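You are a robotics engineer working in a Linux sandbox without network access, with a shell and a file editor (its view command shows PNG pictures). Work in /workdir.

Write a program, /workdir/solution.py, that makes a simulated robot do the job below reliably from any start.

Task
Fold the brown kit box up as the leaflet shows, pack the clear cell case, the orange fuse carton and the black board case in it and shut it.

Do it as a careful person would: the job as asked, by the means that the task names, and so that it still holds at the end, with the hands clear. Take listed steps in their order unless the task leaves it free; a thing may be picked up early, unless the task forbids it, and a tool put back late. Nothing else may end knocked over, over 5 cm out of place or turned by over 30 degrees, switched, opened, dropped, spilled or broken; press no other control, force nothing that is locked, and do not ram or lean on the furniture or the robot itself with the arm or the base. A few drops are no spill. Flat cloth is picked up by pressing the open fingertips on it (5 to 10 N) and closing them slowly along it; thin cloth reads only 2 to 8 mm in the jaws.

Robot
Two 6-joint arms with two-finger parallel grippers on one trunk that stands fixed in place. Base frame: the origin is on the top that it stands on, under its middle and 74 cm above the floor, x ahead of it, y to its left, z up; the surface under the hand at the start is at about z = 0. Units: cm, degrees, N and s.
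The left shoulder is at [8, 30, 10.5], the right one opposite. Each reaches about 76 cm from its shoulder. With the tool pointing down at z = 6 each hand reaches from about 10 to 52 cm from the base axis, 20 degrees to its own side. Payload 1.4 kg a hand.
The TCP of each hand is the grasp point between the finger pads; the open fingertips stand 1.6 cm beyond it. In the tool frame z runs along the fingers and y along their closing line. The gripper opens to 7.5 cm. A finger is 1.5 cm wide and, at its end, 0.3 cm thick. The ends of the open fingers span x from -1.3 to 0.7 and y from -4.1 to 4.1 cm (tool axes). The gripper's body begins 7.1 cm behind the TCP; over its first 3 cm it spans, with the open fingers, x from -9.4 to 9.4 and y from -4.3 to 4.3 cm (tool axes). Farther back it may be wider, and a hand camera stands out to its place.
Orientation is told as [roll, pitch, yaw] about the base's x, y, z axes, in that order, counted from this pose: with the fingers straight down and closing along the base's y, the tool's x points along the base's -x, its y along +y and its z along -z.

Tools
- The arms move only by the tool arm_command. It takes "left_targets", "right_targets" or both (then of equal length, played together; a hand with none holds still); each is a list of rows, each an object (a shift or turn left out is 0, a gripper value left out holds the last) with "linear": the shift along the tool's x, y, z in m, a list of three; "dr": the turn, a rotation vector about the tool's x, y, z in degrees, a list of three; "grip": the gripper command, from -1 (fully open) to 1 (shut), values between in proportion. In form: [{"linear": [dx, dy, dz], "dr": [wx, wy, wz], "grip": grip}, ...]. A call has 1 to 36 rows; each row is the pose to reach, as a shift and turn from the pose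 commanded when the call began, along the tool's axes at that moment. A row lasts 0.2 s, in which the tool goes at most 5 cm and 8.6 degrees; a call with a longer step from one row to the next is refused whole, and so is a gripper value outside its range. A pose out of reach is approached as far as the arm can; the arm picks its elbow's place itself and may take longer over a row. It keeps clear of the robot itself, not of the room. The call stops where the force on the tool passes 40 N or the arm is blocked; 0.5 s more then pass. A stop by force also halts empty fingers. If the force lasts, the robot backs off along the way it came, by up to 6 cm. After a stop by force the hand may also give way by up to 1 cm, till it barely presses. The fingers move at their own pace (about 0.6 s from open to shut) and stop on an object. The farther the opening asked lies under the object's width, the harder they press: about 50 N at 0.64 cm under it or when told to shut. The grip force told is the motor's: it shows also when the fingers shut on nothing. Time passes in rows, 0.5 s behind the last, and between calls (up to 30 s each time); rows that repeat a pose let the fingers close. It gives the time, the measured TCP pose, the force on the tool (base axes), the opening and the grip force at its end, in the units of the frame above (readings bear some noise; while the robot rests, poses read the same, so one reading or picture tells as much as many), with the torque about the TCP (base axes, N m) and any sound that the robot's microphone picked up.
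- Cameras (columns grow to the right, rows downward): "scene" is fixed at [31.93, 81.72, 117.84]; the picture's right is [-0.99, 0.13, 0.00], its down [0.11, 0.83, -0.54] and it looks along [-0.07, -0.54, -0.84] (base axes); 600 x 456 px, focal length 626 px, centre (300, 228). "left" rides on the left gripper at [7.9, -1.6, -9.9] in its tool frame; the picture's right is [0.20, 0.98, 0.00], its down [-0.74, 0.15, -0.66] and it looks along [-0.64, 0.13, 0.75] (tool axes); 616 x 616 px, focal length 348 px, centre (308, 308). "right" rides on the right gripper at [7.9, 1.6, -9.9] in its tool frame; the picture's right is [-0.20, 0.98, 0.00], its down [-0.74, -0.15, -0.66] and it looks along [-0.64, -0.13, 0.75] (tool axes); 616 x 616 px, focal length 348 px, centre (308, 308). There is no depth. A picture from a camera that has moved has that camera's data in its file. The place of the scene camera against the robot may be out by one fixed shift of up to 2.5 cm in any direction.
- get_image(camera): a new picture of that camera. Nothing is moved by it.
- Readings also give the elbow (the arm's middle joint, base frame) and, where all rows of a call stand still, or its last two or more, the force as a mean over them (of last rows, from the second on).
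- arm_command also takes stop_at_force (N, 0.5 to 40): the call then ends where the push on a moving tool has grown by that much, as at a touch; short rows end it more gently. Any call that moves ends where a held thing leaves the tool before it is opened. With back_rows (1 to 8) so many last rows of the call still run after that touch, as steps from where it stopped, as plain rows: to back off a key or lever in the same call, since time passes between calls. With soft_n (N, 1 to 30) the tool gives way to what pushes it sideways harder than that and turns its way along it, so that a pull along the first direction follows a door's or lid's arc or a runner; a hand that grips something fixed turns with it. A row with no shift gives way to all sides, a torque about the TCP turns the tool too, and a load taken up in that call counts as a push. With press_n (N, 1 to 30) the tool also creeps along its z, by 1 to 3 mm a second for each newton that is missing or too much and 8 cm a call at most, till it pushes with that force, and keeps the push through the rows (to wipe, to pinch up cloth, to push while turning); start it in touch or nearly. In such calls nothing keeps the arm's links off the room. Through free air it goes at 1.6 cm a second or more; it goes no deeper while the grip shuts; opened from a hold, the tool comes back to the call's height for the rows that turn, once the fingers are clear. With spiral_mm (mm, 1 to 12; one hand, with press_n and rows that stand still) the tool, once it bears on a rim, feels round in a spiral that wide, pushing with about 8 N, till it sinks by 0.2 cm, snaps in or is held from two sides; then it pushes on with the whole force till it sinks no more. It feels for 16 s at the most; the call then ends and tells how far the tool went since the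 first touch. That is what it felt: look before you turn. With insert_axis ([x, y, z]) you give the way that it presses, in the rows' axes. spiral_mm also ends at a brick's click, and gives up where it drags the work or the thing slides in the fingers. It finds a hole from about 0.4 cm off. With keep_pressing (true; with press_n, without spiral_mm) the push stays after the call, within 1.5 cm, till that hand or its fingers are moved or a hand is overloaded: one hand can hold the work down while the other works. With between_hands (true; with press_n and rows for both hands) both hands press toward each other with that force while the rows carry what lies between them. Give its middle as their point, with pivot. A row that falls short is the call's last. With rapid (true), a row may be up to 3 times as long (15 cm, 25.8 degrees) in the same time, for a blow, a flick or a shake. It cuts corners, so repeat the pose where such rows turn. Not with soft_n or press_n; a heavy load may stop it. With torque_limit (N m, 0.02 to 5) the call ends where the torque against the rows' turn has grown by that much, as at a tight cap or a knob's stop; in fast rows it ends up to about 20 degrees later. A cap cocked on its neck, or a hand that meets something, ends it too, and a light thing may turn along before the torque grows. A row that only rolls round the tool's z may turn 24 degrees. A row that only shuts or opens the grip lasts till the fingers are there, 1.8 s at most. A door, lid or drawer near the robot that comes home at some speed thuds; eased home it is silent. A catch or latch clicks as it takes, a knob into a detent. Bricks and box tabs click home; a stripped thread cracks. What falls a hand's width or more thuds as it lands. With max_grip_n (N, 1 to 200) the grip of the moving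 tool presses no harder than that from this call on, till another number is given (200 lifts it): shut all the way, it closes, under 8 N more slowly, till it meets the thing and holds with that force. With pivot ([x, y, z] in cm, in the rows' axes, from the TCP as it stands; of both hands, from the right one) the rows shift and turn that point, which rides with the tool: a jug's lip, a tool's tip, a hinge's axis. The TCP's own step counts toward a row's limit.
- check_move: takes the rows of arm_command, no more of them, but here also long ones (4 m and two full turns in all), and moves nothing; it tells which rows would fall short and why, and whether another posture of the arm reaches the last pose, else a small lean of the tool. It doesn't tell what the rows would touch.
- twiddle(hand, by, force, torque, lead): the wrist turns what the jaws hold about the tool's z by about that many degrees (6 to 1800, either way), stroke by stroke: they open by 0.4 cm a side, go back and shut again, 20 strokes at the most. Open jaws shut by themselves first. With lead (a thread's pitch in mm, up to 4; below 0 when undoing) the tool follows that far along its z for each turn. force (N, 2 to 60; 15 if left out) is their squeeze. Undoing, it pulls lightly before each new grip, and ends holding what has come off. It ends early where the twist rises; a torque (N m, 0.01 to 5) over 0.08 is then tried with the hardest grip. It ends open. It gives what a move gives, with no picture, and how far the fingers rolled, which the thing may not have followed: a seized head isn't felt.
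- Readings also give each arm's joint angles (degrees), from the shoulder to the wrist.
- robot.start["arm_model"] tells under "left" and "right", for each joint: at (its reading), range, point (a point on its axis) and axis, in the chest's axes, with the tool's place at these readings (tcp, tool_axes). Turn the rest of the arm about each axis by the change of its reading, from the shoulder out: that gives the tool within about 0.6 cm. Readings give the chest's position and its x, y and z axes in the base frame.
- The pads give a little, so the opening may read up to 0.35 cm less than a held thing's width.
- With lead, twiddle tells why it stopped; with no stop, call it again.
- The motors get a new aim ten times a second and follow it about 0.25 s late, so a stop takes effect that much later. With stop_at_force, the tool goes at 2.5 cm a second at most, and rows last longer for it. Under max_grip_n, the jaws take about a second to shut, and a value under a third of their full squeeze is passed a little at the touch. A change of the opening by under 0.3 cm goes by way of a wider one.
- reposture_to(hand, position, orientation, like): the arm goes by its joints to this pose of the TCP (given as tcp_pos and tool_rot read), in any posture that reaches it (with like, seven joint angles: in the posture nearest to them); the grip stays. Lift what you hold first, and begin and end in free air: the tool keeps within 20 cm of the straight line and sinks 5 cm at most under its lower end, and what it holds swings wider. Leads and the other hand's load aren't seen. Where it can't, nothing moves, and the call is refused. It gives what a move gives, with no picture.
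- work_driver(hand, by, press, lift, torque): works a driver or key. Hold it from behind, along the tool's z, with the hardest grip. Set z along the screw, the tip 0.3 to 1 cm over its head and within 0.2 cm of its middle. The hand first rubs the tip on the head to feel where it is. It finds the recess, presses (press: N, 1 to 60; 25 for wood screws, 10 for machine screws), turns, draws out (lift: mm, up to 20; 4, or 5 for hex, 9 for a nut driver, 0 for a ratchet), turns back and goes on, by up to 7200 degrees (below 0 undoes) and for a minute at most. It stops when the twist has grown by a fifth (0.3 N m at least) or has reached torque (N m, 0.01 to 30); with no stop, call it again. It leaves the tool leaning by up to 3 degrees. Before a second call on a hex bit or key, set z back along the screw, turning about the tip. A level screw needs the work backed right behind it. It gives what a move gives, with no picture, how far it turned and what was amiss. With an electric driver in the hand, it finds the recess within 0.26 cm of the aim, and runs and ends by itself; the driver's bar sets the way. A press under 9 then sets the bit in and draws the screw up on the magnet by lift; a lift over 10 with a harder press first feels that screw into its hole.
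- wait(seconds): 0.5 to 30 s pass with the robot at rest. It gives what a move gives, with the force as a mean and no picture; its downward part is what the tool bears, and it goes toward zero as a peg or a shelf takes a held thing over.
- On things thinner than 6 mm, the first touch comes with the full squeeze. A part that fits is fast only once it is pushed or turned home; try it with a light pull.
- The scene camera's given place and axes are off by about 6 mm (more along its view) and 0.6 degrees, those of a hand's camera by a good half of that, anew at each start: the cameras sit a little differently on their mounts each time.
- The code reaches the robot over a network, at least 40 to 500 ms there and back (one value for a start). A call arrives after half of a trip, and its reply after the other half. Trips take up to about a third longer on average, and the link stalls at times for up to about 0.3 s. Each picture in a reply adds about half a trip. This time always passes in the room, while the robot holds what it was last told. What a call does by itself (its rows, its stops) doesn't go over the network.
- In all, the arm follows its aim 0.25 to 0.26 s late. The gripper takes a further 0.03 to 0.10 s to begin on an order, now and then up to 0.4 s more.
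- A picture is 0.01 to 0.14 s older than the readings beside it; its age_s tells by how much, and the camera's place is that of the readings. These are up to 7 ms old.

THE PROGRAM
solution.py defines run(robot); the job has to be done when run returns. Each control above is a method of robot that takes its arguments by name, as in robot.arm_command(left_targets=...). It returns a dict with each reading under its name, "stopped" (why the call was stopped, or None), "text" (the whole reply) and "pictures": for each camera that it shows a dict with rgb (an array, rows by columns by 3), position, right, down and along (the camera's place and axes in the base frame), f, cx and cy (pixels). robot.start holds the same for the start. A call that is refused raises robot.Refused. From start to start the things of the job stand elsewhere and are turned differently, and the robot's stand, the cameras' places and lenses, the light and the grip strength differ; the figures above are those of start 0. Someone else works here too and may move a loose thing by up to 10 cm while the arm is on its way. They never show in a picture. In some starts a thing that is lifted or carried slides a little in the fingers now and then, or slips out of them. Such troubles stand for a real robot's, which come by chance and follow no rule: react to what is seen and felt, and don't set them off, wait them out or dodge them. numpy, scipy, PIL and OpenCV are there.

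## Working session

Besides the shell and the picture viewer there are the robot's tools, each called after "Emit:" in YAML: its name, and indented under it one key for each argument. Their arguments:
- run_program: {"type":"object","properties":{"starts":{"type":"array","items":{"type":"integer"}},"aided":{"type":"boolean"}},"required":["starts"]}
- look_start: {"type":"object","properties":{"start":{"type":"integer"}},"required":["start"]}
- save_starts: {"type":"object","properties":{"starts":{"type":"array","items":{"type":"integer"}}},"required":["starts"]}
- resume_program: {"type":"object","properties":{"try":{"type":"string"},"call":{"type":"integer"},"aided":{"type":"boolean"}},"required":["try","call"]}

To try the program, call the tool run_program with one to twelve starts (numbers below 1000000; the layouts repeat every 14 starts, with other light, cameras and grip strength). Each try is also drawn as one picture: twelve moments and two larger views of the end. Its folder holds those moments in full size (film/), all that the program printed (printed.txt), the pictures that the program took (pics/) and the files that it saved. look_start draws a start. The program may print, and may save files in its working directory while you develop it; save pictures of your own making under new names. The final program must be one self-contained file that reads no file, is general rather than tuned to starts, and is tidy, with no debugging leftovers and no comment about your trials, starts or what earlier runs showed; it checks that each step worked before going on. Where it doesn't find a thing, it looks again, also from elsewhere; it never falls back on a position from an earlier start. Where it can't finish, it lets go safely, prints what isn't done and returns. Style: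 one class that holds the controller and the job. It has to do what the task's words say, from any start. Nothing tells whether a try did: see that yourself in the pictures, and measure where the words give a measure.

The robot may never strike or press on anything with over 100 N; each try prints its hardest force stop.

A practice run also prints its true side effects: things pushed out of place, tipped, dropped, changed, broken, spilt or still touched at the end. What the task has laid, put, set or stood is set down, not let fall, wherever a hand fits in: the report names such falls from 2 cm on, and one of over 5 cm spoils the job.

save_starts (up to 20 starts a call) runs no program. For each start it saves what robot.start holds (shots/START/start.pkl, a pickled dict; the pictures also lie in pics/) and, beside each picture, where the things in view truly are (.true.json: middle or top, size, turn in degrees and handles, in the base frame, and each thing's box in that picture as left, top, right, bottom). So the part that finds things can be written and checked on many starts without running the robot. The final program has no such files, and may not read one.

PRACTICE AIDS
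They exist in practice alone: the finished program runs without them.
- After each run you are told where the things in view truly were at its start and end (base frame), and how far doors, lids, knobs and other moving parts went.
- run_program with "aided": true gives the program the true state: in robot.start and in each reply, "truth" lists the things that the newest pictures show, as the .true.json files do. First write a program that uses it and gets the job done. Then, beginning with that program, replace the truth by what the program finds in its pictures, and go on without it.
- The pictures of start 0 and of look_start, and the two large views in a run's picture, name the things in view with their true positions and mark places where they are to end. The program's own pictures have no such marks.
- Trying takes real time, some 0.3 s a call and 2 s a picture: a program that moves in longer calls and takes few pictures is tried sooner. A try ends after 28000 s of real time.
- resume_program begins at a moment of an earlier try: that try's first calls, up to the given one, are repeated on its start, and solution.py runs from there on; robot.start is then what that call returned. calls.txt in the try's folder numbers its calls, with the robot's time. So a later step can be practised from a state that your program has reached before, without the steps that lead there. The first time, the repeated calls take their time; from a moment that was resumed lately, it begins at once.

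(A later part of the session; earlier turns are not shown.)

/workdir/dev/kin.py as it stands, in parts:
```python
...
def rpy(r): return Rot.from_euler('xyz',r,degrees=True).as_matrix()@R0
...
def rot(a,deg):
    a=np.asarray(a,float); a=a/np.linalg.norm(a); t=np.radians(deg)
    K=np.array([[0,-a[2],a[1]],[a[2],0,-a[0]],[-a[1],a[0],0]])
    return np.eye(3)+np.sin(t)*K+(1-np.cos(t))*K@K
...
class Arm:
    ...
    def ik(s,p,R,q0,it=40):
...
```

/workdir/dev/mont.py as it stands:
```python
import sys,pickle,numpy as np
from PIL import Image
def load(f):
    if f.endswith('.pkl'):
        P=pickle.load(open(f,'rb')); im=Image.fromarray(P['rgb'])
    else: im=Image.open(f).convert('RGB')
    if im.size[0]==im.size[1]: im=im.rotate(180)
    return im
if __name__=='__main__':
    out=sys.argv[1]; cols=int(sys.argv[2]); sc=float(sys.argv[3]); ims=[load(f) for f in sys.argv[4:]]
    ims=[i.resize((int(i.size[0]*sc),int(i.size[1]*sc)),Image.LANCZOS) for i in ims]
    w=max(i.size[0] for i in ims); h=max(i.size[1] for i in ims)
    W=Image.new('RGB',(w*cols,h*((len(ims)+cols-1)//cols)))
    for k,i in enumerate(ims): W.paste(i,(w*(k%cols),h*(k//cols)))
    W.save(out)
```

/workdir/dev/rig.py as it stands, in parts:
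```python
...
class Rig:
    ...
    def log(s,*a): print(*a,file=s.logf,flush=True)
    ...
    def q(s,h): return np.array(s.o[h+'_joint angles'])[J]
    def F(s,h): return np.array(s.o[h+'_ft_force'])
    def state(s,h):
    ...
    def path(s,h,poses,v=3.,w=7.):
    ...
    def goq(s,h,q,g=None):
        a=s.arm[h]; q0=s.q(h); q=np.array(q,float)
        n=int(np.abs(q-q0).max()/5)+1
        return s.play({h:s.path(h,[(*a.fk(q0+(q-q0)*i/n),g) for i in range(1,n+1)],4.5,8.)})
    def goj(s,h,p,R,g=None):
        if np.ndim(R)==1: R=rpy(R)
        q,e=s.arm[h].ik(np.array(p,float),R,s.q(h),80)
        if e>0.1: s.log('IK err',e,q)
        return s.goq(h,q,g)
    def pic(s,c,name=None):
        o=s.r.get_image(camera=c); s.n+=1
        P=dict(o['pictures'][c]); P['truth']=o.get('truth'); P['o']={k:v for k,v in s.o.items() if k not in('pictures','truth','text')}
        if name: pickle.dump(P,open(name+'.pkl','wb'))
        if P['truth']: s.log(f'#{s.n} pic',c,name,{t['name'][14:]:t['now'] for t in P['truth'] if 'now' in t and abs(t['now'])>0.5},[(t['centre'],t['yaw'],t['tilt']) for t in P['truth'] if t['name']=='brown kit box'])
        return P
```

View /workdir/pics/a.png

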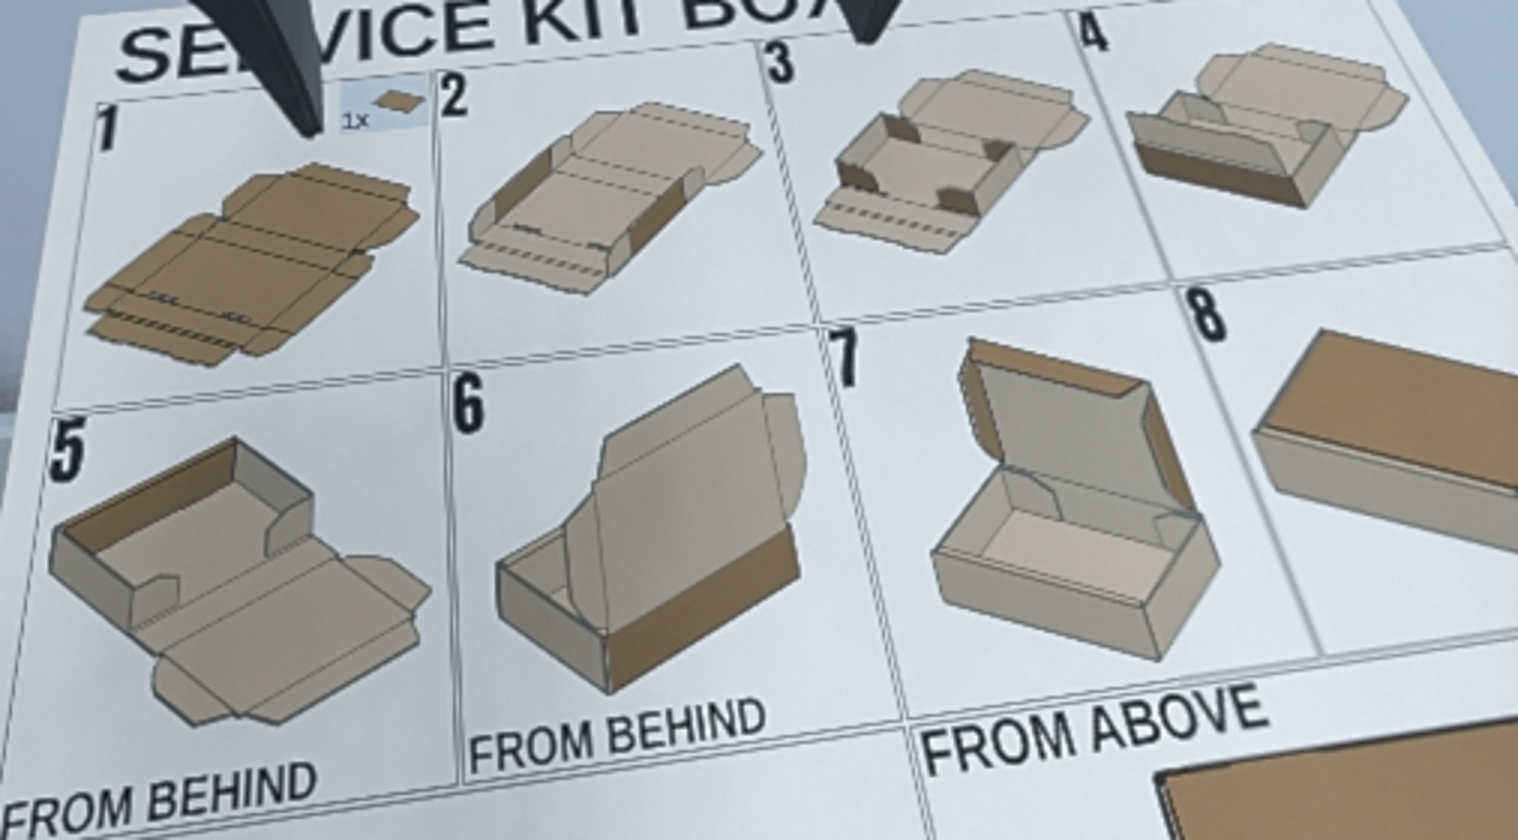

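View /workdir/pics/b.png

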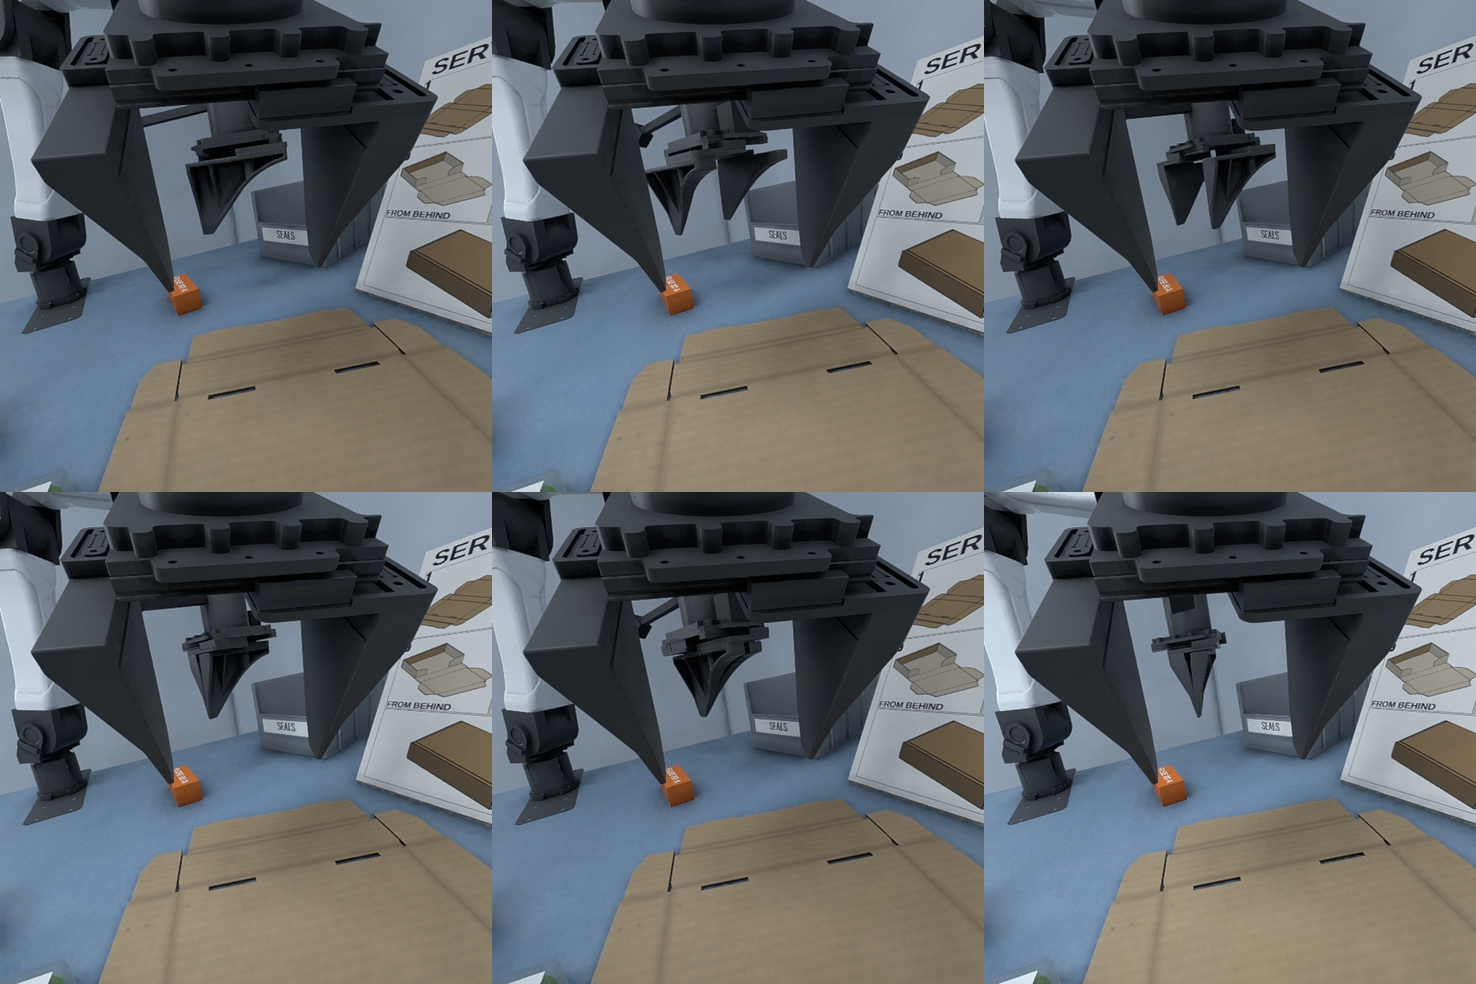

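```bash
cd /workdir
python3 - <<'E'
import json,pickle,numpy as np,glob,collections
acc=collections.defaultdict(list)
for i in range(14):
    T={}
    for c in ('scene','left','right'):
        for t in json.load(open(f'shots/{i}/pics/000_{c}.true.json'))['things']: T[t['name']]=t
    b=T['brown kit box']; c=np.array(b['centre'])
    ax=[t['axis'] for n,t in T.items() if 'axis' in t]
    a=np.radians(b['yaw']+90); R=np.array([[np.cos(a),-np.sin(a),0],[np.sin(a),np.cos(a),0],[0,0,1]])
    for n,t in T.items():
        if 'pivot' in t:
            acc[n].append(np.r_[(np.array(t['pivot'])-c)@R,(np.array(t['centre'])-c)@R,np.array(t['axis'])@R])
        elif 'inside' in n: print(t)
np.set_printoptions(precision=2,suppress=True,linewidth=170)
for n,v in acc.items(): print(n[14:].ljust(16),len(v),np.mean(v,0),np.std(v,0).max().round(2))
E
python3 - <<'E'
import sys; sys.path.insert(0,'/workdir/dev')
import pickle,numpy as np,cv2
from PIL import Image
def rect(P,c,yaw,S=30,X=(-18,28),Y=(-15,15),z=0.3):
    xs=np.arange(X[0],X[1],1/S); ys=np.arange(Y[1],Y[0],-1/S)
    gx,gy=np.meshgrid(xs,ys); a=np.radians(yaw+90)
    W=np.stack([c[0]+gx*np.cos(a)-gy*np.sin(a),c[1]+gx*np.sin(a)+gy*np.cos(a),np.full_like(gx,z)],-1)-P['position']
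    d=W@P['along']; u=P['cx']+P['f']*(W@P['right'])/d; v=P['cy']+P['f']*(W@P['down'])/d
    return cv2.remap(P['rgb'],(u-0.5).astype('f'),(v-0.5).astype('f'),cv2.INTER_CUBIC)
a=rect(pickle.load(open('/workdir/shots/3/start.pkl','rb'))['pictures']['scene'],[35.4,33.8],170)
b=rect(pickle.load(open('/workdir/runs/003_start10/b2.pkl','rb')),[25,-11.5],161)
Image.fromarray(np.vstack([a,b])).save('/workdir/pics/a.png')
E
```

```text
{'name': 'brown kit box inside', 'top': [31.5, 37.7, 0.3], 'size': [15.6, 9.1], 'yaw': -26.0}
{'name': 'brown kit box inside', 'top': [24.4, 33.1, 0.3], 'size': [15.6, 9.1], 'yaw': 157.0}
{'name': 'brown kit box inside', 'top': [35.4, 33.6, 0.3], 'size': [15.6, 9.1], 'yaw': 170.0}
{'name': 'brown kit box inside', 'top': [25.4, 29.4, 0.3], 'size': [15.6, 9.1], 'yaw': -141.0}
{'name': 'brown kit box inside', 'top': [26.2, 34.2, 0.3], 'size': [15.6, 9.1], 'yaw': -131.0}
{'name': 'brown kit box inside', 'top': [28.9, 31.3, 0.3], 'size': [15.6, 9.1], 'yaw': -137.0}
{'name': 'brown kit box inside', 'top': [27.2, 19.9, 0.3], 'size': [15.6, 9.1], 'yaw': -98.0}
{'name': 'brown kit box inside', 'top': [30.5, 26.3, 0.3], 'size': [15.6, 9.1], 'yaw': 162.0}
{'name': 'brown kit box inside', 'top': [20.8, -14.3, 0.3], 'size': [15.6, 9.1], 'yaw': 139.0}
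{'name': 'brown kit box inside', 'top': [24.9, -11.6, 0.3], 'size': [15.6, 9.1], 'yaw': 161.0}
{'name': 'brown kit box inside', 'top': [28.0, 29.6, 0.3], 'size': [15.6, 9.1], 'yaw': -81.0}
left lid wing    9 [16.22  8.71  0.   16.48 10.13  0.    1.    0.    0.  ] 0.1
left back ear    13 [ 6.04 11.18  0.    8.28 11.09  0.    0.   -1.    0.  ] 0.08
lid flap         7 [22.11  0.07  0.   23.64  0.1   0.    0.   -1.    0.  ] 0.1
lid              10 [10.3  -0.    0.   16.23  0.    0.    0.   -1.    0.  ] 0.07
left side        14 [-0.01  9.15  0.   -0.01 11.1   0.    1.    0.    0.  ] 0.09
back wall        13 [ 6.4  -0.02  0.    8.36 -0.01  0.    0.   -1.    0.  ] 0.05
left front ear   13 [-6.07 11.19  0.   -8.48 11.1   0.   -0.    1.    0.  ] 0.09
front wall       14 [-6.42 -0.01  0.   -8.4   0.01  0.   -0.    1.    0.  ] 0.06
right side       9 [ -0.01  -9.15   0.    -0.   -11.11   0.    -1.    -0.     0.  ] 0.06
wall top         13 [-10.32  -0.01   0.   -10.68  -0.01   0.    -0.     1.     0.  ] 0.08
right lid wing   4 [ 16.24  -8.72   0.    16.49 -10.14   0.    -1.     0.     0.  ] 0.06
right back ear   7 [  6.03 -11.19   0.     8.29 -11.08   0.     0.    -1.     0.  ] 0.07
inner wall       11 [-11.01  -0.01   0.   -12.94  -0.01   0.    -0.     1.     0.  ] 0.1
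right front ear  7 [ -6.07 -11.18   0.    -8.51 -11.09   0.    -0.     1.     0.  ] 0.07
```

View /workdir/pics/a.png

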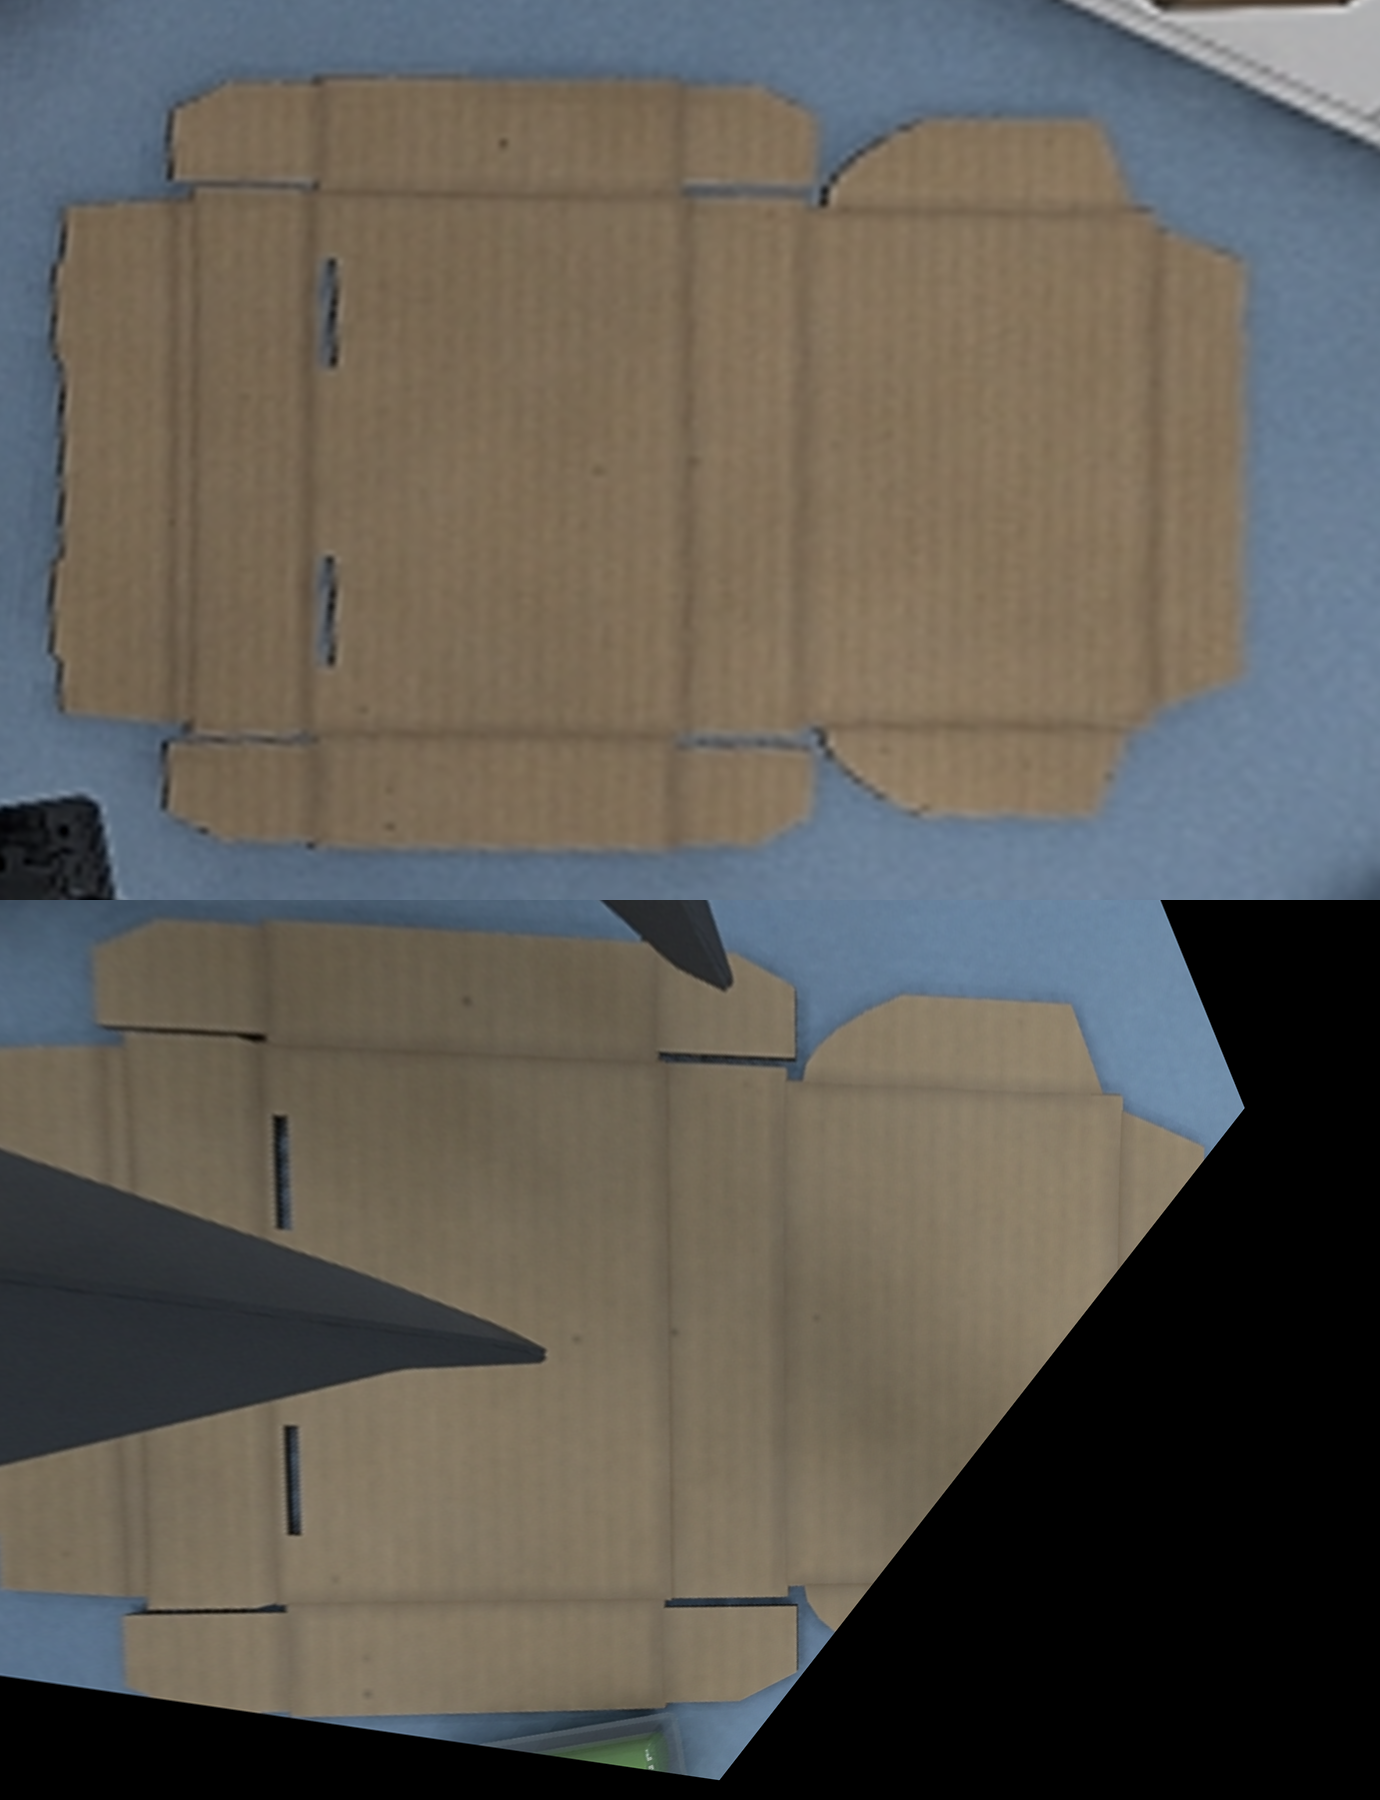

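```bash
cd /workdir; cat > dev/flat.py <<'E'
import numpy as np, cv2, pickle
from scipy.spatial.transform import Rotation as Rot
from scipy.ndimage import map_coordinates
from kin import *
HALF=[(-14.62,0),(-14.62,3.3),(-14.87,3.5),(-14.87,6.7),(-14.62,6.9),(-14.62,8.6),(-11.02,8.75),(-10.33,8.8),(-10.33,9.15),(-10.92,9.45),(-10.92,11.85),(-9.1,12.75),(-6.05,12.75),(-6.05,13.05),(6.05,13.05),(6.05,12.75),(8.7,12.75),(10.52,11.85),(10.52,9.45),(10.85,8.7),(11.6,10.0),(12.8,11.0),(14.4,11.56),(20.4,11.56),(21.4,8.7),(22.13,8.7),(22.13,8.1),(25.15,7.1),(25.15,0)]
SKIP={7,8,18,12,14,25}
def samples():
    P=[];N=[]
    for s in (1,-1):
        for i in range(len(HALF)-1):
            if i in SKIP: continue
            a=np.array(HALF[i]);b=np.array(HALF[i+1]); L=np.linalg.norm(b-a)
            if L<0.6: continue
            t=(b-a)/L; n=np.array([-t[1],t[0]]); k=max(1,int(L/0.5))
            for j in range(k):
                p=a+(b-a)*(j+.5)/k; P.append([p[0],p[1]*s,0.3]); N.append([n[0],n[1]*s,0])
    return np.array(P),np.array(N)
SP,SN=samples()
def camof(P):
    R=np.array([P['right'],P['down'],P['along']]).T; u,_,v=np.linalg.svd(R)
    return np.array(P['position'],float),u@v
def proj(P,c,R,W):
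    d=(W-c)@R; z=np.maximum(d[...,2],1e-3)
    return np.stack([P['cx']-.5+P['f']*d[...,0]/z,P['cy']-.5+P['f']*d[...,1]/z],-1)
def cardness(rgb):
    f=cv2.GaussianBlur(rgb.astype('f'),(0,0),0.8)
    return (f[...,0]-f[...,2])/(f[...,0]+f[...,2]+20)
def fitcam(P,bc,byaw,verbose=False):
    Rb=rot([0,0,1],byaw); W=SP@Rb.T+[bc[0],bc[1],0]; N=SN@Rb.T
    c,R=camof(P); im=cardness(P['rgb']); H,Wd=im.shape; lum=P['rgb'].astype('f').mean(2)
    for rng in (60,40,25,15,8,5,3,3):
        Wv=W.copy(); Wv[:,2]=np.where(((c-W)*N).sum(1)>0,0.0,0.3)
        u=proj(P,c,R,Wv); t=proj(P,c,R,Wv+0.1*np.cross(N,[0,0,1]))-u; n=np.stack([-t[:,1],t[:,0]],1); n/=np.linalg.norm(n,axis=1)[:,None]+1e-9
        n*=np.sign(((proj(P,c,R,Wv+0.1*N)-u)*n).sum(1))[:,None]
        s=np.arange(-rng-4,rng+4.01,0.5); pts=u[:,None]+n[:,None]*s[None,:,None]
        v=map_coordinates(im,[pts[...,1],pts[...,0]],order=1,cval=np.nan); l=map_coordinates(lum,[pts[...,1],pts[...,0]],order=1,cval=np.nan)
        g=v[:,6:-10]-v[:,10:-6]; good=(v[:,:-16]>0.06)&(v[:,16:]<-0.08)&(l[:,16:]>60)
        g=np.where(good,np.nan_to_num(g),0)*(1-0.3*np.abs(s[8:-8])/rng); k=g.argmax(1); ok=(g.max(1)>0.08)&(((W-c)@R[:,2])>3)
        tgt=u+n*s[8:-8][k][:,None]
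        if ok.sum()<15: return None
        for it in range(4):
            def res(x): return ((proj(P,c+x[:3],Rot.from_rotvec(x[3:]).as_matrix()@R,Wv[ok])-tgt[ok])*n[ok]).sum(1)
            r=res(np.zeros(6)); Jm=np.stack([(res(np.eye(6)[i]*1e-4)-r)/1e-4 for i in range(6)],1)
            w=1/(1+(r/(rng/4))**2); A=Jm.T@(Jm*w[:,None]); dx=-np.linalg.solve(A+np.diag([1,1,1,100,100,100])*rng**2*0.02,Jm.T@(w*r))
            c=c+dx[:3]; R=Rot.from_rotvec(dx[3:]).as_matrix()@R
    return dict(c=c,R=R,n=ok.sum(),rms=np.sqrt(np.median(r**2)),cov=np.linalg.inv(A+1e-6*np.eye(6)),r=r,ok=ok)
def rect(P,c,R,bc,byaw,S=30,X=(-17,27),Y=(-14.5,14.5),z=0.3):
    gx,gy=np.meshgrid(np.arange(X[0],X[1],1/S),np.arange(Y[1],Y[0],-1/S))
    W=np.stack([gx,gy,np.full_like(gx,z)],-1)@rot([0,0,1],byaw).T+[bc[0],bc[1],0]
    u=proj(P,c,R,W).astype('f'); im=cv2.remap(P['rgb'],u[...,0],u[...,1],cv2.INTER_CUBIC)
    return im
E
cat > solution.py <<'E'
import sys; sys.path.insert(0,'/workdir/dev')
from rig import *
def run(robot):
    g=Rig(robot)
    rs=np.random.RandomState(1)
    b=[t for t in robot.start['truth'] if t['name']=='brown kit box'][0]
    a=np.radians(b['yaw']+90); c=np.array(b['centre'][:2])+5*np.array([np.cos(a),np.sin(a)])
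    g.goj('left',[28,30,16],[0,-10,0])
    g.goj('right',[28,-30,16],[0,-10,0])
    for h,sg in (('right',-1),('left',1)):
        k=0
        while k<22:
            p=np.r_[c+rs.uniform(-13,13,2),rs.uniform(7,19)]
            az=np.degrees(np.arctan2(p[1]-30*sg,p[0]-6))
            R=rot([0,0,1],az)@rpy([rs.uniform(-35,35),rs.uniform(-40,20),0])@rot([0,0,1],rs.uniform(-80,80))
            q,e=g.arm[h].ik(p,R,[0,10,90,60,90,0],80)
            if e>0.05 or p[0]>32 or p[0]<19: continue
            cam=p+R@[7.9,0,-9.9]; d=R@[-.3,0,.95]; hit=cam-d*cam[2]/d[2]
            if d[2]>-.5 or np.linalg.norm(hit[:2]-c)>9 or cam[0]<12: continue
            g.goq(h,q); g.o=g.r.wait(seconds=0.5); g.pic(h,f'c_{h}{k:02d}'); k+=1
        g.goj(h,[28,34*sg,16],[0,-10,0])
    g.pic('scene','s0')
E
```

```text
(no output)
```

Emit:
run_program:
  starts: [9]
  aided: true

```text
start 9: the program ran to its end; ended at 225 s after 137 calls; force stops 0; side effects: none; picture: runs/004_start9/film.png
truly, at the start (base frame, cm): brown kit box middle [20.9, -14.1, 0.2], turned 139.0 degrees; clear cell case middle [0.9, -11.5, 1.2], turned 148.0 degrees; brown kit box inside top [20.8, -14.3, 0.3], turned 139.0 degrees; orange fuse carton middle [20.2, 21.5, 1.4], turned -114.0 degrees; black board case middle [10.8, -47.2, 1.1], turned 38.0 degrees; parts bin middle [53.5, 35.0, 6.3], turned -90.0 degrees; brown kit box left side middle [29.2, -21.5, 0.2], turned to 0.0 degrees (shut 90.0, open 0.0); brown kit box left front ear middle [34.8, -15.1, 0.2], turned to 0.0 degrees (shut 90.0, open 0.0); brown kit box left back ear middle [23.7, -27.7, 0.2], turned to 0.0 degrees (shut 90.0, open 0.0); leaflet middle [54.7, -15.6, 13.3], turned -85.0 degrees; brown kit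 box left lid wing middle [17.6, -33.2, 0.2], turned to 0.0 degrees (shut 90.0, open 0.0); brown kit box front wall middle [26.4, -7.8, 0.2], turned to -0.0 degrees (shut 90.0, open 0.0); brown kit box back wall middle [15.3, -20.4, 0.2], turned to -0.0 degrees (shut 90.0, open 0.0); brown kit box wall top middle [27.9, -6.1, 0.2], turned to -0.0 degrees (shut 90.0, open 0.0); brown kit box inner wall middle [29.4, -4.4, 0.2], turned to 0.0 degrees (shut 90.0, open 0.0); brown kit box lid middle [10.2, -26.3, 0.2], turned to -0.0 degrees (shut 90.0, open 0.0)
truly, at the end (base frame, cm): brown kit box middle [20.9, -14.1, 0.2], turned 139.0 degrees; clear cell case middle [0.9, -11.5, 1.2], turned 148.0 degrees; brown kit box inside top [20.8, -14.3, 0.3], turned 139.0 degrees; black board case middle [10.8, -47.2, 1.1], turned 38.0 degrees; brown kit box left back ear middle [23.7, -27.7, 0.2], turned to 0.0 degrees (shut 90.0, open 0.0); brown kit box left lid wing middle [17.6, -33.2, 0.2], turned to 0.0 degrees (shut 90.0, open 0.0); brown kit box left side middle [29.2, -21.5, 0.2], turned to 0.0 degrees (shut 90.0, open 0.0); brown kit box back wall middle [15.3, -20.4, 0.2], turned to -0.0 degrees (shut 90.0, open 0.0); brown kit box lid middle [10.2, -26.3, 0.2], turned to -0.0 degrees (shut 90.0, open 0.0); brown kit box left front ear middle [34.8, -15.1, 0.2], turned to 0.0 degrees (shut 90.0, open 0.0); brown kit box lid flap middle [5.3, -31.9, 0.2], turned to 0.0 degrees (shut 90.0, open 0.0); parts bin middle [53.5, 35.0, 6.3], turned -90.0 degrees; brown kit box front wall middle [26.4, -7.8, 0.2], turned to -0.0 degrees (shut 90.0, open 0.0); brown kit box wall top middle [27.9, -6.1, 0.2], turned to -0.0 degrees (shut 90.0, open 0.0); leaflet middle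 [54.7, -15.6, 13.3], turned -85.0 degrees; brown kit box right lid wing middle [2.4, -19.8, 0.2], turned to 0.0 degrees (shut 90.0, open 0.0)
truly, parts that move: brown kit box left side turns from 90 (shut) to 0 (open) degrees: 0 at the start, 0 to 0 on the way, 0 at the end; brown kit box left front ear turns from 90 (shut) to 0 (open) degrees: 0 at the start, 0 to 0 on the way, 0 at the end; brown kit box left back ear turns from 90 (shut) to 0 (open) degrees: 0 at the start, 0 to 0 on the way, 0 at the end; brown kit box left lid wing turns from 90 (shut) to 0 (open) degrees: 0 at the start, 0 to 0 on the way, 0 at the end; brown kit box front wall turns from 90 (shut) to 0 (open) degrees: -0 at the start, -0 to -0 on the way, -0 at the end; brown kit box back wall turns from 90 (shut) to 0 (open) degrees: -0 at the start, -0 to -0 on the way, -0 at the end; brown kit box wall top turns from 90 (shut) to 0 (open) degrees: -0 at the start, -0 to -0 on the way, -0 at the end; brown kit box inner wall turns from 90 (shut) to 0 (open) degrees: 0 at the start, 0 to 0 on the way, 0 at the end
```

```bash
cd /workdir; cat > dev/t1.py <<'E'
import sys,glob; sys.path.insert(0,'/workdir/dev')
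from flat import *
from PIL import Image
np.set_printoptions(precision=2,suppress=True,linewidth=170)
acc=[];D=[]
for f in sorted(glob.glob('/workdir/runs/004_start9/c_*.pkl')):
    P=pickle.load(open(f,'rb')); h='left' if 'c_left' in f else 'right'
    o=fitcam(P,[20.88,-14.1],229.0)
    if o is None: print(f,'fail'); continue
    c0,Rc0=camof(P); p0=np.array(P['o'][h+'_tcp_pos']); Rt=rpy(P['o'][h+'_tool_rot'])
    dR=o['R']@Rc0.T; p=o['c']+dR@(p0-c0); rv=Rot.from_matrix(dR).as_rotvec(degrees=True)
    q=np.array(P['o'][h+'_joint angles'])[J]
    print(f[-11:-4],o['n'],round(o['rms'],2),'dp',p-p0,'rv',rv,'tool',Rt.T@rv,'q',q.round(0))
    D.append((h,q,p,dR@Rt,o['n'],o['rms'],p0,Rt,o['cov'],f))
    if o['rms']<0.6 and o['n']>90:
        im=rect(P,o['c'],o['R'],[20.88,-14.1],229.0).astype('f'); im[im.mean(2)<60]=np.nan; acc.append(im)
pickle.dump(D,open('/workdir/dev/D9.pkl','wb'))
m=np.nan_to_num(np.nanmedian(acc,0)).astype('u1')
for s in (1,-1):
    for x,y in HALF: cv2.circle(m,(int((x+17)*30),int((14.5-y*s)*30)),2,(255,0,0),-1)
Image.fromarray(m).save('/workdir/pics/a.png')
E
python3 dev/t1.py 2>&1 | grep -v Warn
```

```text
  m=np.nan_to_num(np.nanmedian(acc,0)).astype('u1')
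_left00 69 0.04 dp [ 0.26  0.83 -0.67] rv [ 2.69 -1.86  0.97] tool [ 0.87  3.23 -0.66] q [ 76.  61.  24.  82.  83. -66.]
_left01 136 0.04 dp [-0.17  0.69 -0.64] rv [ 3.37 -0.85  0.76] tool [ 1.79  2.79 -1.3 ] q [ 54.  22.  74.  68.  53. -90.]
_left02 113 0.05 dp [ 0.12  0.21 -0.39] rv [ 2.52 -0.95  0.78] tool [-2.57  0.73 -0.83] q [62. 30. 72. 68. 77. 22.]
_left03 83 0.49 dp [ 0.48  0.09 -0.72] rv [ 2.53  1.08 -0.6 ] tool [-2.17  1.6  -0.81] q [56. 56. 32. 79. 58. 46.]
_left04 81 0.43 dp [ 0.06  0.32 -0.61] rv [ 2.69 -0.44  0.87] tool [-2.5   0.94 -1.03] q [59. 46. 53. 62. 67. 22.]
_left05 103 0.06 dp [ 0.04 -0.05 -0.63] rv [ 2.22 -1.19  0.27] tool [-1.87 -1.44 -0.92] q [55. 39. 64. 80. 62. 58.]
_left06 80 0.03 dp [ 0.12  0.52 -0.56] rv [ 1.78 -1.77  0.89] tool [-1.86  1.88  0.24] q [ 81.  41.  58.  68. 115. -10.]
_left07 129 0.05 dp [ 0.   -0.28 -0.17] rv [ 3.16 -0.21  0.17] tool [-2.77  0.84 -1.31] q [51. 41. 56. 85. 61. 25.]
_left08 169 0.08 dp [-0.16  0.43 -0.47] rv [ 2.23 -1.85  1.21] tool [-1.5   2.74 -0.31] q [ 79.  31.  58.  80. 104. -22.]
_left09 67 0.02 dp [ 0.18  0.36 -0.84] rv [ 2.09 -0.79  0.25] tool [-1.23  1.83  0.42] q [68. 23. 93. 33. 85. -6.]
_left10 110 0.03 dp [-0.29  0.07 -0.21] rv [3.25 0.25 1.2 ] tool [-2.81  1.73 -1.09] q [ 54.  12. 106.  31.  71.  20.]
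_left11 157 0.03 dp [-0.16  0.68 -0.49] rv [ 2.98 -0.6   1.63] tool [-1.09  3.   -1.3 ] q [ 58.  12. 105.  34.  65. -35.]
_left12 93 0.47 dp [ 0.45  0.05 -0.83] rv [ 2.06  0.73 -0.31] tool [-1.92  0.61 -0.9 ] q [52. 44. 48. 73. 52. 55.]
_left13 109 0.06 dp [ 0.22  0.87 -0.48] rv [ 3.48 -1.43  0.98] tool [ 1.04  3.4  -1.57] q [ 65.  23.  86.  58.  60. -72.]
_left14 132 0.03 dp [-0.35  0.68 -0.32] rv [ 3.17 -1.38  0.83] tool [-0.04  3.31 -1.3 ] q [ 57.  30.  65.  76.  58. -63.]
_left15 83 0.45 dp [-0.04  0.32 -0.63] rv [ 1.85 -0.71 -0.18] tool [-1.86  0.7  -0.08] q [55. 51. 46. 72. 61. 17.]
_left16 116 0.03 dp [-0.09  0.17 -0.51] rv [ 2.64 -0.07  1.2 ] tool [-2.48  1.28 -0.76] q [57.  7. 99. 40. 73. 19.]
_left17 100 0.05 dp [ 0.28  0.87 -0.78] rv [ 3.36 -0.84  1.13] tool [ 1.71  2.89 -1.42] q [ 60.  28.  87.  40.  55. -83.]
_left18 91 0.04 dp [ 0.13  0.48 -0.58] rv [ 2.67 -0.84  0.69] tool [-1.53  2.41 -0.37] q [68. 25. 82. 52. 80. -9.]
_left19 92 0.15 dp [ 0.44  1.57 -0.96] rv [-1.35 -0.47 -1.33] tool [1.35 0.26 1.39] q [62. 30. 61. 64. 78. 68.]
_left20 81 0.48 dp [ 0.5   0.47 -0.81] rv [ 1.03  0.45 -0.72] tool [-1.07  0.76  0.23] q [56. 45. 51. 67. 66. 56.]
_left21 172 0.42 dp [-0.01  0.25 -0.38] rv [ 2.7  -0.98  0.63] tool [-2.3   1.32 -1.27] q [57. 38. 59. 81. 64. -0.]
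right00 82 0.05 dp [-0.38  0.89 -0.92] rv [ 1.14 -3.59  2.23] tool [ 0.47 -3.71 -2.27] q [39. 26. 93. 82. 78. 27.]
right01 88 0.02 dp [-0.58  0.63 -0.62] rv [ 1.   -5.62  1.55] tool [ 3.86 -1.78 -4.12] q [ 24.  -3. 116.  76.  57. -42.]
right02 93 0.09 dp [-0.31  1.23  0.24] rv [-4.43 -3.4   0.94] tool [ 2.98 -4.28 -2.2 ] q [ -8. -12. 127.  71.  64.  15.]
right03 74 0.03 dp [-0.06  1.75 -0.02] rv [-2.22 -2.56 -0.03] tool [ 2.33 -2.45 -0.25] q [ 36. -13. 124.  60. 103.  32.]
right04 87 0.42 dp [-0.35  0.25 -0.44] rv [ 0.09 -4.8   2.59] tool [-1.25 -2.91 -4.44] q [ 12.  -9. 124.  64.  64.  38.]
right05 112 0.46 dp [-0.29  0.69 -0.05] rv [-2.3  -4.24  2.06] tool [ 2.34 -3.47 -3.16] q [ -0.  -8. 110.  80.  72.   0.]
right06 110 0.44 dp [-0.28  1.08 -0.42] rv [ 0.48 -3.73  2.06] tool [ 2.26 -3.24 -1.65] q [ 32.  -6. 112.  82.  92.  -7.]
right07 99 0.05 dp [-0.33  1.33  0.34] rv [-1.28 -3.23  1.03] tool [ 2.45 -2.14 -1.59] q [ 34. -28. 131.  60.  95.   0.]
right08 81 0.07 dp [ 0.12  1.45 -0.68] rv [ 2.62 -1.8   3.36] tool [ 2.72 -0.65 -3.68] q [ 56.   2. 108.  77.  83. -66.]
right09 97 0.03 dp [-0.29  1.9  -0.96] rv [-0.51 -2.47  0.94] tool [ 0.53 -2.63 -0.14] q [ 55.   5.  96.  87. 113.  53.]
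right10 93 0.07 dp [-0.36  0.27 -0.41] rv [-1.68 -4.74  2.22] tool [ 1.07 -3.44 -4.15] q [ -4. -12. 132.  64.  62.   8.]
right11 113 0.48 dp [-0.3   0.29 -0.85] rv [-0.09 -4.69  2.24] tool [ 2.15 -3.11 -3.56] q [  5.  16. 102.  87.  66. -13.]
right12 85 0.02 dp [-0.41  0.95 -0.78] rv [ 0.89 -4.17  2.3 ] tool [ 2.2  -3.39 -2.68] q [36. 19. 91. 87. 74.  3.]
right13 114 0.47 dp [-0.26  0.32 -0.73] rv [-0.71 -4.52  2.44] tool [ 2.24 -2.98 -3.6 ] q [ -0.  13. 105.  85.  67. -12.]
right14 78 0.45 dp [-0.09  1.03 -0.78] rv [-0.6  -3.54  1.94] tool [-0.93 -3.79 -1.22] q [ 22.   1. 109.  86.  93.  50.]
right15 130 0.43 dp [-0.19  0.25 -0.37] rv [-1.94 -4.59  2.31] tool [ 3.33 -2.21 -3.77] q [ -8.   2. 105.  86.  65. -29.]
right16 92 0.7 dp [-0.19  0.29 -0.79] rv [-0.95 -3.46  2.65] tool [-0.37 -2.57 -3.63] q [-10.  15. 103.  83.  65.  38.]
right17 88 0.26 dp [-0.32  1.27 -0.24] rv [-1.81 -4.2   1.57] tool [ 1.75 -4.34 -1.22] q [ 15. -10. 115.  82.  90.  18.]
right18 85 0.47 dp [-0.48  0.91  0.6 ] rv [-3.97 -2.51  0.42] tool [ 3.11 -3.08 -1.73] q [ -8. -21. 136.  60.  70.   8.]
right19 88 0.11 dp [-0.08  0.17 -0.54] rv [-0.13 -4.79  2.4 ] tool [ 1.31 -3.2  -4.1 ] q [  8.   1. 117.  62.  66.  -9.]
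right20 93 0.47 dp [-0.08  1.35 -0.53] rv [-0.57 -3.49  1.4 ] tool [ 1.98 -3.11 -0.93] q [ 28.   1. 112.  80.  89.   8.]
right21 90 0.09 dp [-0.74  1.04 -0.32] rv [ 2.14 -3.42  2.02] tool [ 3.88 -1.05 -2.04] q [ 60.  -9. 118.  69.  91. -48.]
```

View /workdir/pics/a.png

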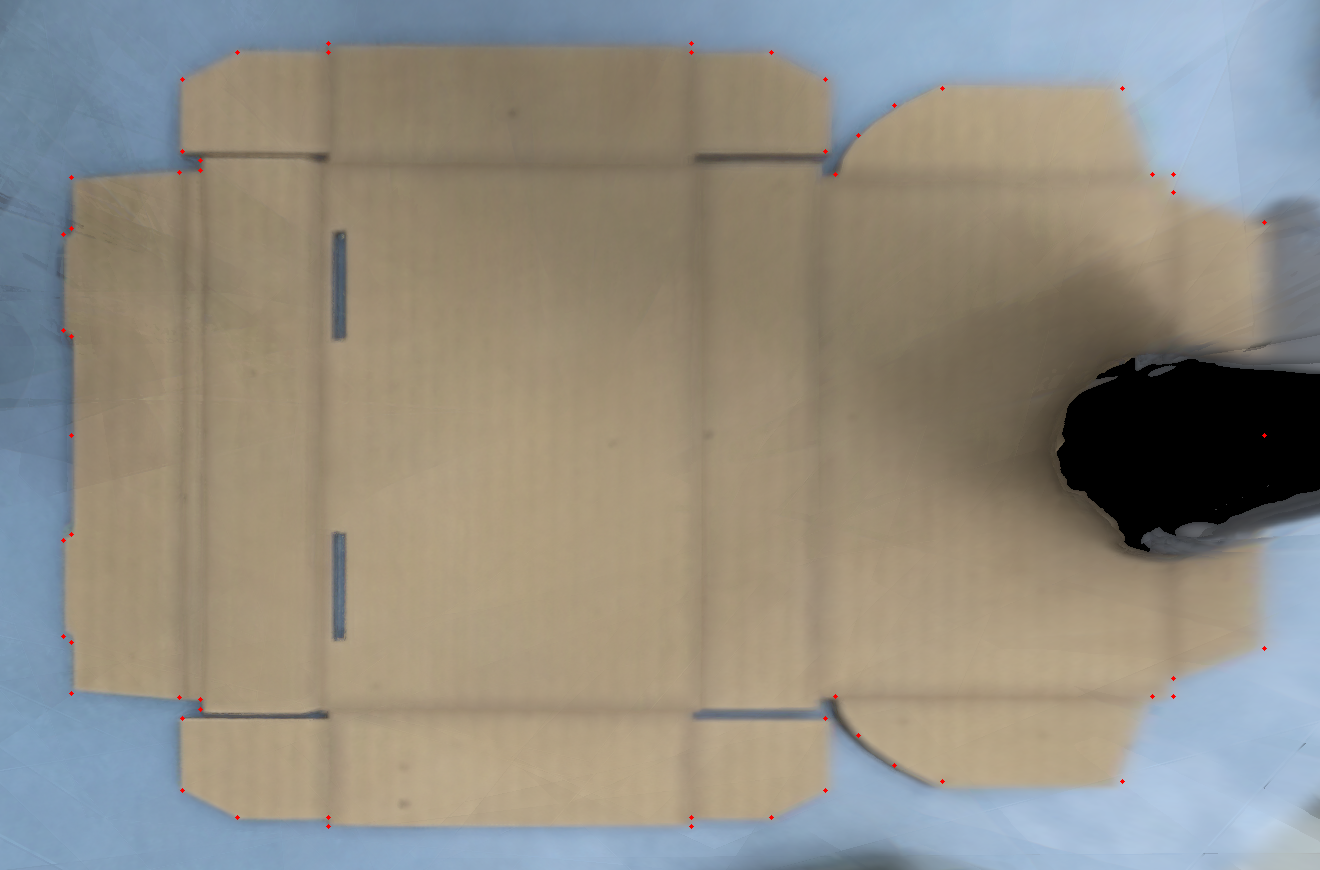

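```bash
cd /workdir; cat > dev/t2.py <<'E'
import sys,glob; sys.path.insert(0,'/workdir/dev')
from flat import *
import flat
from scipy.optimize import least_squares
from scipy.sparse import lil_matrix
np.set_printoptions(precision=2,suppress=True,linewidth=170)
D=pickle.load(open('/workdir/dev/D9.pkl','rb'))
V=np.array(HALF,float)
bc=np.array([20.88,-14.1,0]); Rb=rot([0,0,1],229.)
segs=[i for i in range(len(V)-1) if i not in SKIP and np.linalg.norm(V[i+1]-V[i])>0.6]
def samp(V):
    P=[];N=[];I=[]
    for s in (1,-1):
        for i in segs:
            a,b=V[i],V[i+1]; L=np.linalg.norm(b-a); t=(b-a)/L; n=np.array([-t[1],t[0]]); k=max(1,int((L-0.5)/0.3))
            for j in range(k):
                f=(0.25+(L-.5)*(j+.5)/k)/L; p=a+(b-a)*f; P.append([p[0],p[1]*s,0.3]); N.append([n[0],n[1]*s,0]); I.append((i,f,s))
    return np.array(P),np.array(N),np.array(I)
def edges(P,c,R,V,rng):
    S,N,I=samp(V); W=S@Rb.T+bc; N=N@Rb.T
    W[:,2]=np.where(((c-W)*N).sum(1)>0,0.0,0.3)
    f=cv2.GaussianBlur(P['rgb'].astype('f'),(0,0),0.7)
    u=proj(P,c,R,W); t=proj(P,c,R,W+0.1*np.cross(N,[0,0,1]))-u; n=np.stack([-t[:,1],t[:,0]],1); n/=np.linalg.norm(n,axis=1)[:,None]+1e-9
    n*=np.sign(((proj(P,c,R,W+0.1*N)-u)*n).sum(1))[:,None]
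    s=np.arange(-rng-4,rng+4.01,0.5); pts=u[:,None]+n[:,None]*s[None,:,None]
    ch=[map_coordinates(f[...,k],[pts[...,1],pts[...,0]],order=1,cval=np.nan) for k in range(3)]
    v=(ch[0]-ch[2])/(ch[0]+ch[2]+10)
    out=[]
    for i in range(len(W)):
        a,b=v[i,:4].mean(),v[i,-4:].mean()
        if not(a>0.08 and b<-0.1 and ch[2][i,-4:].mean()>90) or (W[i]-c)@R[:,2]<3: continue
        m=(a+b)/2; k=np.nonzero((v[i,:-1]>m)&(v[i,1:]<=m))[0]
        if len(k)!=1: continue
        k=k[0]; e=s[k]+0.5*(v[i,k]-m)/(v[i,k]-v[i,k+1])
        out.append(np.r_[I[i],W[i,2],u[i]+n[i]*e,n[i]])
    return np.array(out)
Ps=[pickle.load(open(d[-1],'rb')) for d in D]
cams=[]
for P in Ps:
    o=fitcam(P,bc,229.); cams.append([o['c'],o['R']])
V0=V.copy()
for rng in (7,5,3):
    E=[edges(P,c,R,V,rng) for P,(c,R) in zip(Ps,cams)]
    nv=V.size+1
    def res(x):
        Vx=x[:nv-1].reshape(-1,2); r=[]
        for k,(P,(c,R),e) in enumerate(zip(Ps,cams,E)):
            y=x[nv+6*k:nv+6*k+6]; i=e[:,0].astype(int); p=Vx[i]+(Vx[i+1]-Vx[i])*e[:,1:2]; p[:,1]*=e[:,2]
            W=np.c_[p,e[:,3]]@Rb.T+bc
            r.append(((proj(P,c+y[:3],Rot.from_rotvec(y[3:]/30).as_matrix()@R,W)-e[:,4:6])*e[:,6:8]).sum(1)+x[nv-1])
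        w=np.full(V.shape,3.); w[[13,14],1]=100; w[[27,28],0]=100; w[[2,3],0]=100; w[[0,28],1]=100
        r.append(((Vx-V0)*w).ravel()); return np.concatenate(r)
    x0=np.r_[V.ravel(),0,np.zeros(6*len(Ps))]; n=sum(map(len,E)); sp=lil_matrix((n+V.size,len(x0)),dtype=int); a=0
    for k,e in enumerate(E): sp[a:a+len(e),nv+6*k:nv+6*k+6]=1; a+=len(e)
    sp[:,:nv]=1
    o=least_squares(res,x0,jac_sparsity=sp,loss='soft_l1',f_scale=0.4,max_nfev=40,x_scale='jac'); x=o.x
    V=x[:nv-1].reshape(-1,2); print(rng,n,'rms',np.sqrt(np.mean(o.fun[:n]**2)),np.median(np.abs(o.fun[:n])),'bias',x[nv-1])
    cams=[[c+x[nv+6*k:nv+6*k+3],Rot.from_rotvec(x[nv+6*k+3:nv+6*k+6]/30).as_matrix()@R] for k,(c,R) in enumerate(cams)]
print([tuple(v) for v in V.round(2).tolist()])
Jm=o.jac.toarray(); out=[];a=0
for k,(d,P,(c,R),e) in enumerate(zip(D,Ps,cams,E)):
    Jk=Jm[a:a+len(e),nv+6*k:nv+6*k+6]*[1,1,1,30,30,30]; a+=len(e)
    out.append(dict(h=d[0],q=d[1],c=c,R=R,info=Jk.T@Jk,n=len(e),F=P['o'][d[0]+'_ft_force'],T=P['o'][d[0]+'_wrist_torque'],cam0=camof(P),p0=d[6],R0=d[7]))
pickle.dump(out,open('/workdir/dev/E9.pkl','wb'))
E
time python3 dev/t2.py
```

```text
7 6123 rms 0.21816078269785164 0.06671594162126226 bias -0.6703046433965246
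5 6112 rms 0.1750268980946455 0.06497714581961767 bias -0.9171690580225308
3 6207 rms 0.15592311000921086 0.06470713941135309 bias -0.9994069522435883
[(-14.58, -0.0), (-14.58, 3.3), (-14.87, 3.5), (-14.87, 6.7), (-14.58, 6.9), (-14.57, 8.59), (-11.02, 8.86), (-10.33, 8.87), (-10.33, 9.15), (-11.01, 9.45), (-11.0, 11.82), (-8.96, 12.84), (-6.05, 12.83), (-6.06, 13.03), (6.04, 13.01), (6.06, 12.81), (8.76, 12.82), (10.79, 11.81), (10.8, 9.45), (10.84, 8.71), (11.44, 9.92), (12.78, 10.96), (14.37, 11.77), (20.27, 11.76), (21.44, 8.71), (22.13, 8.69), (22.15, 8.17), (25.15, 7.04), (25.15, 0.0)]
real	0m27.968s
user	0m27.763s
sys	0m0.239s
```

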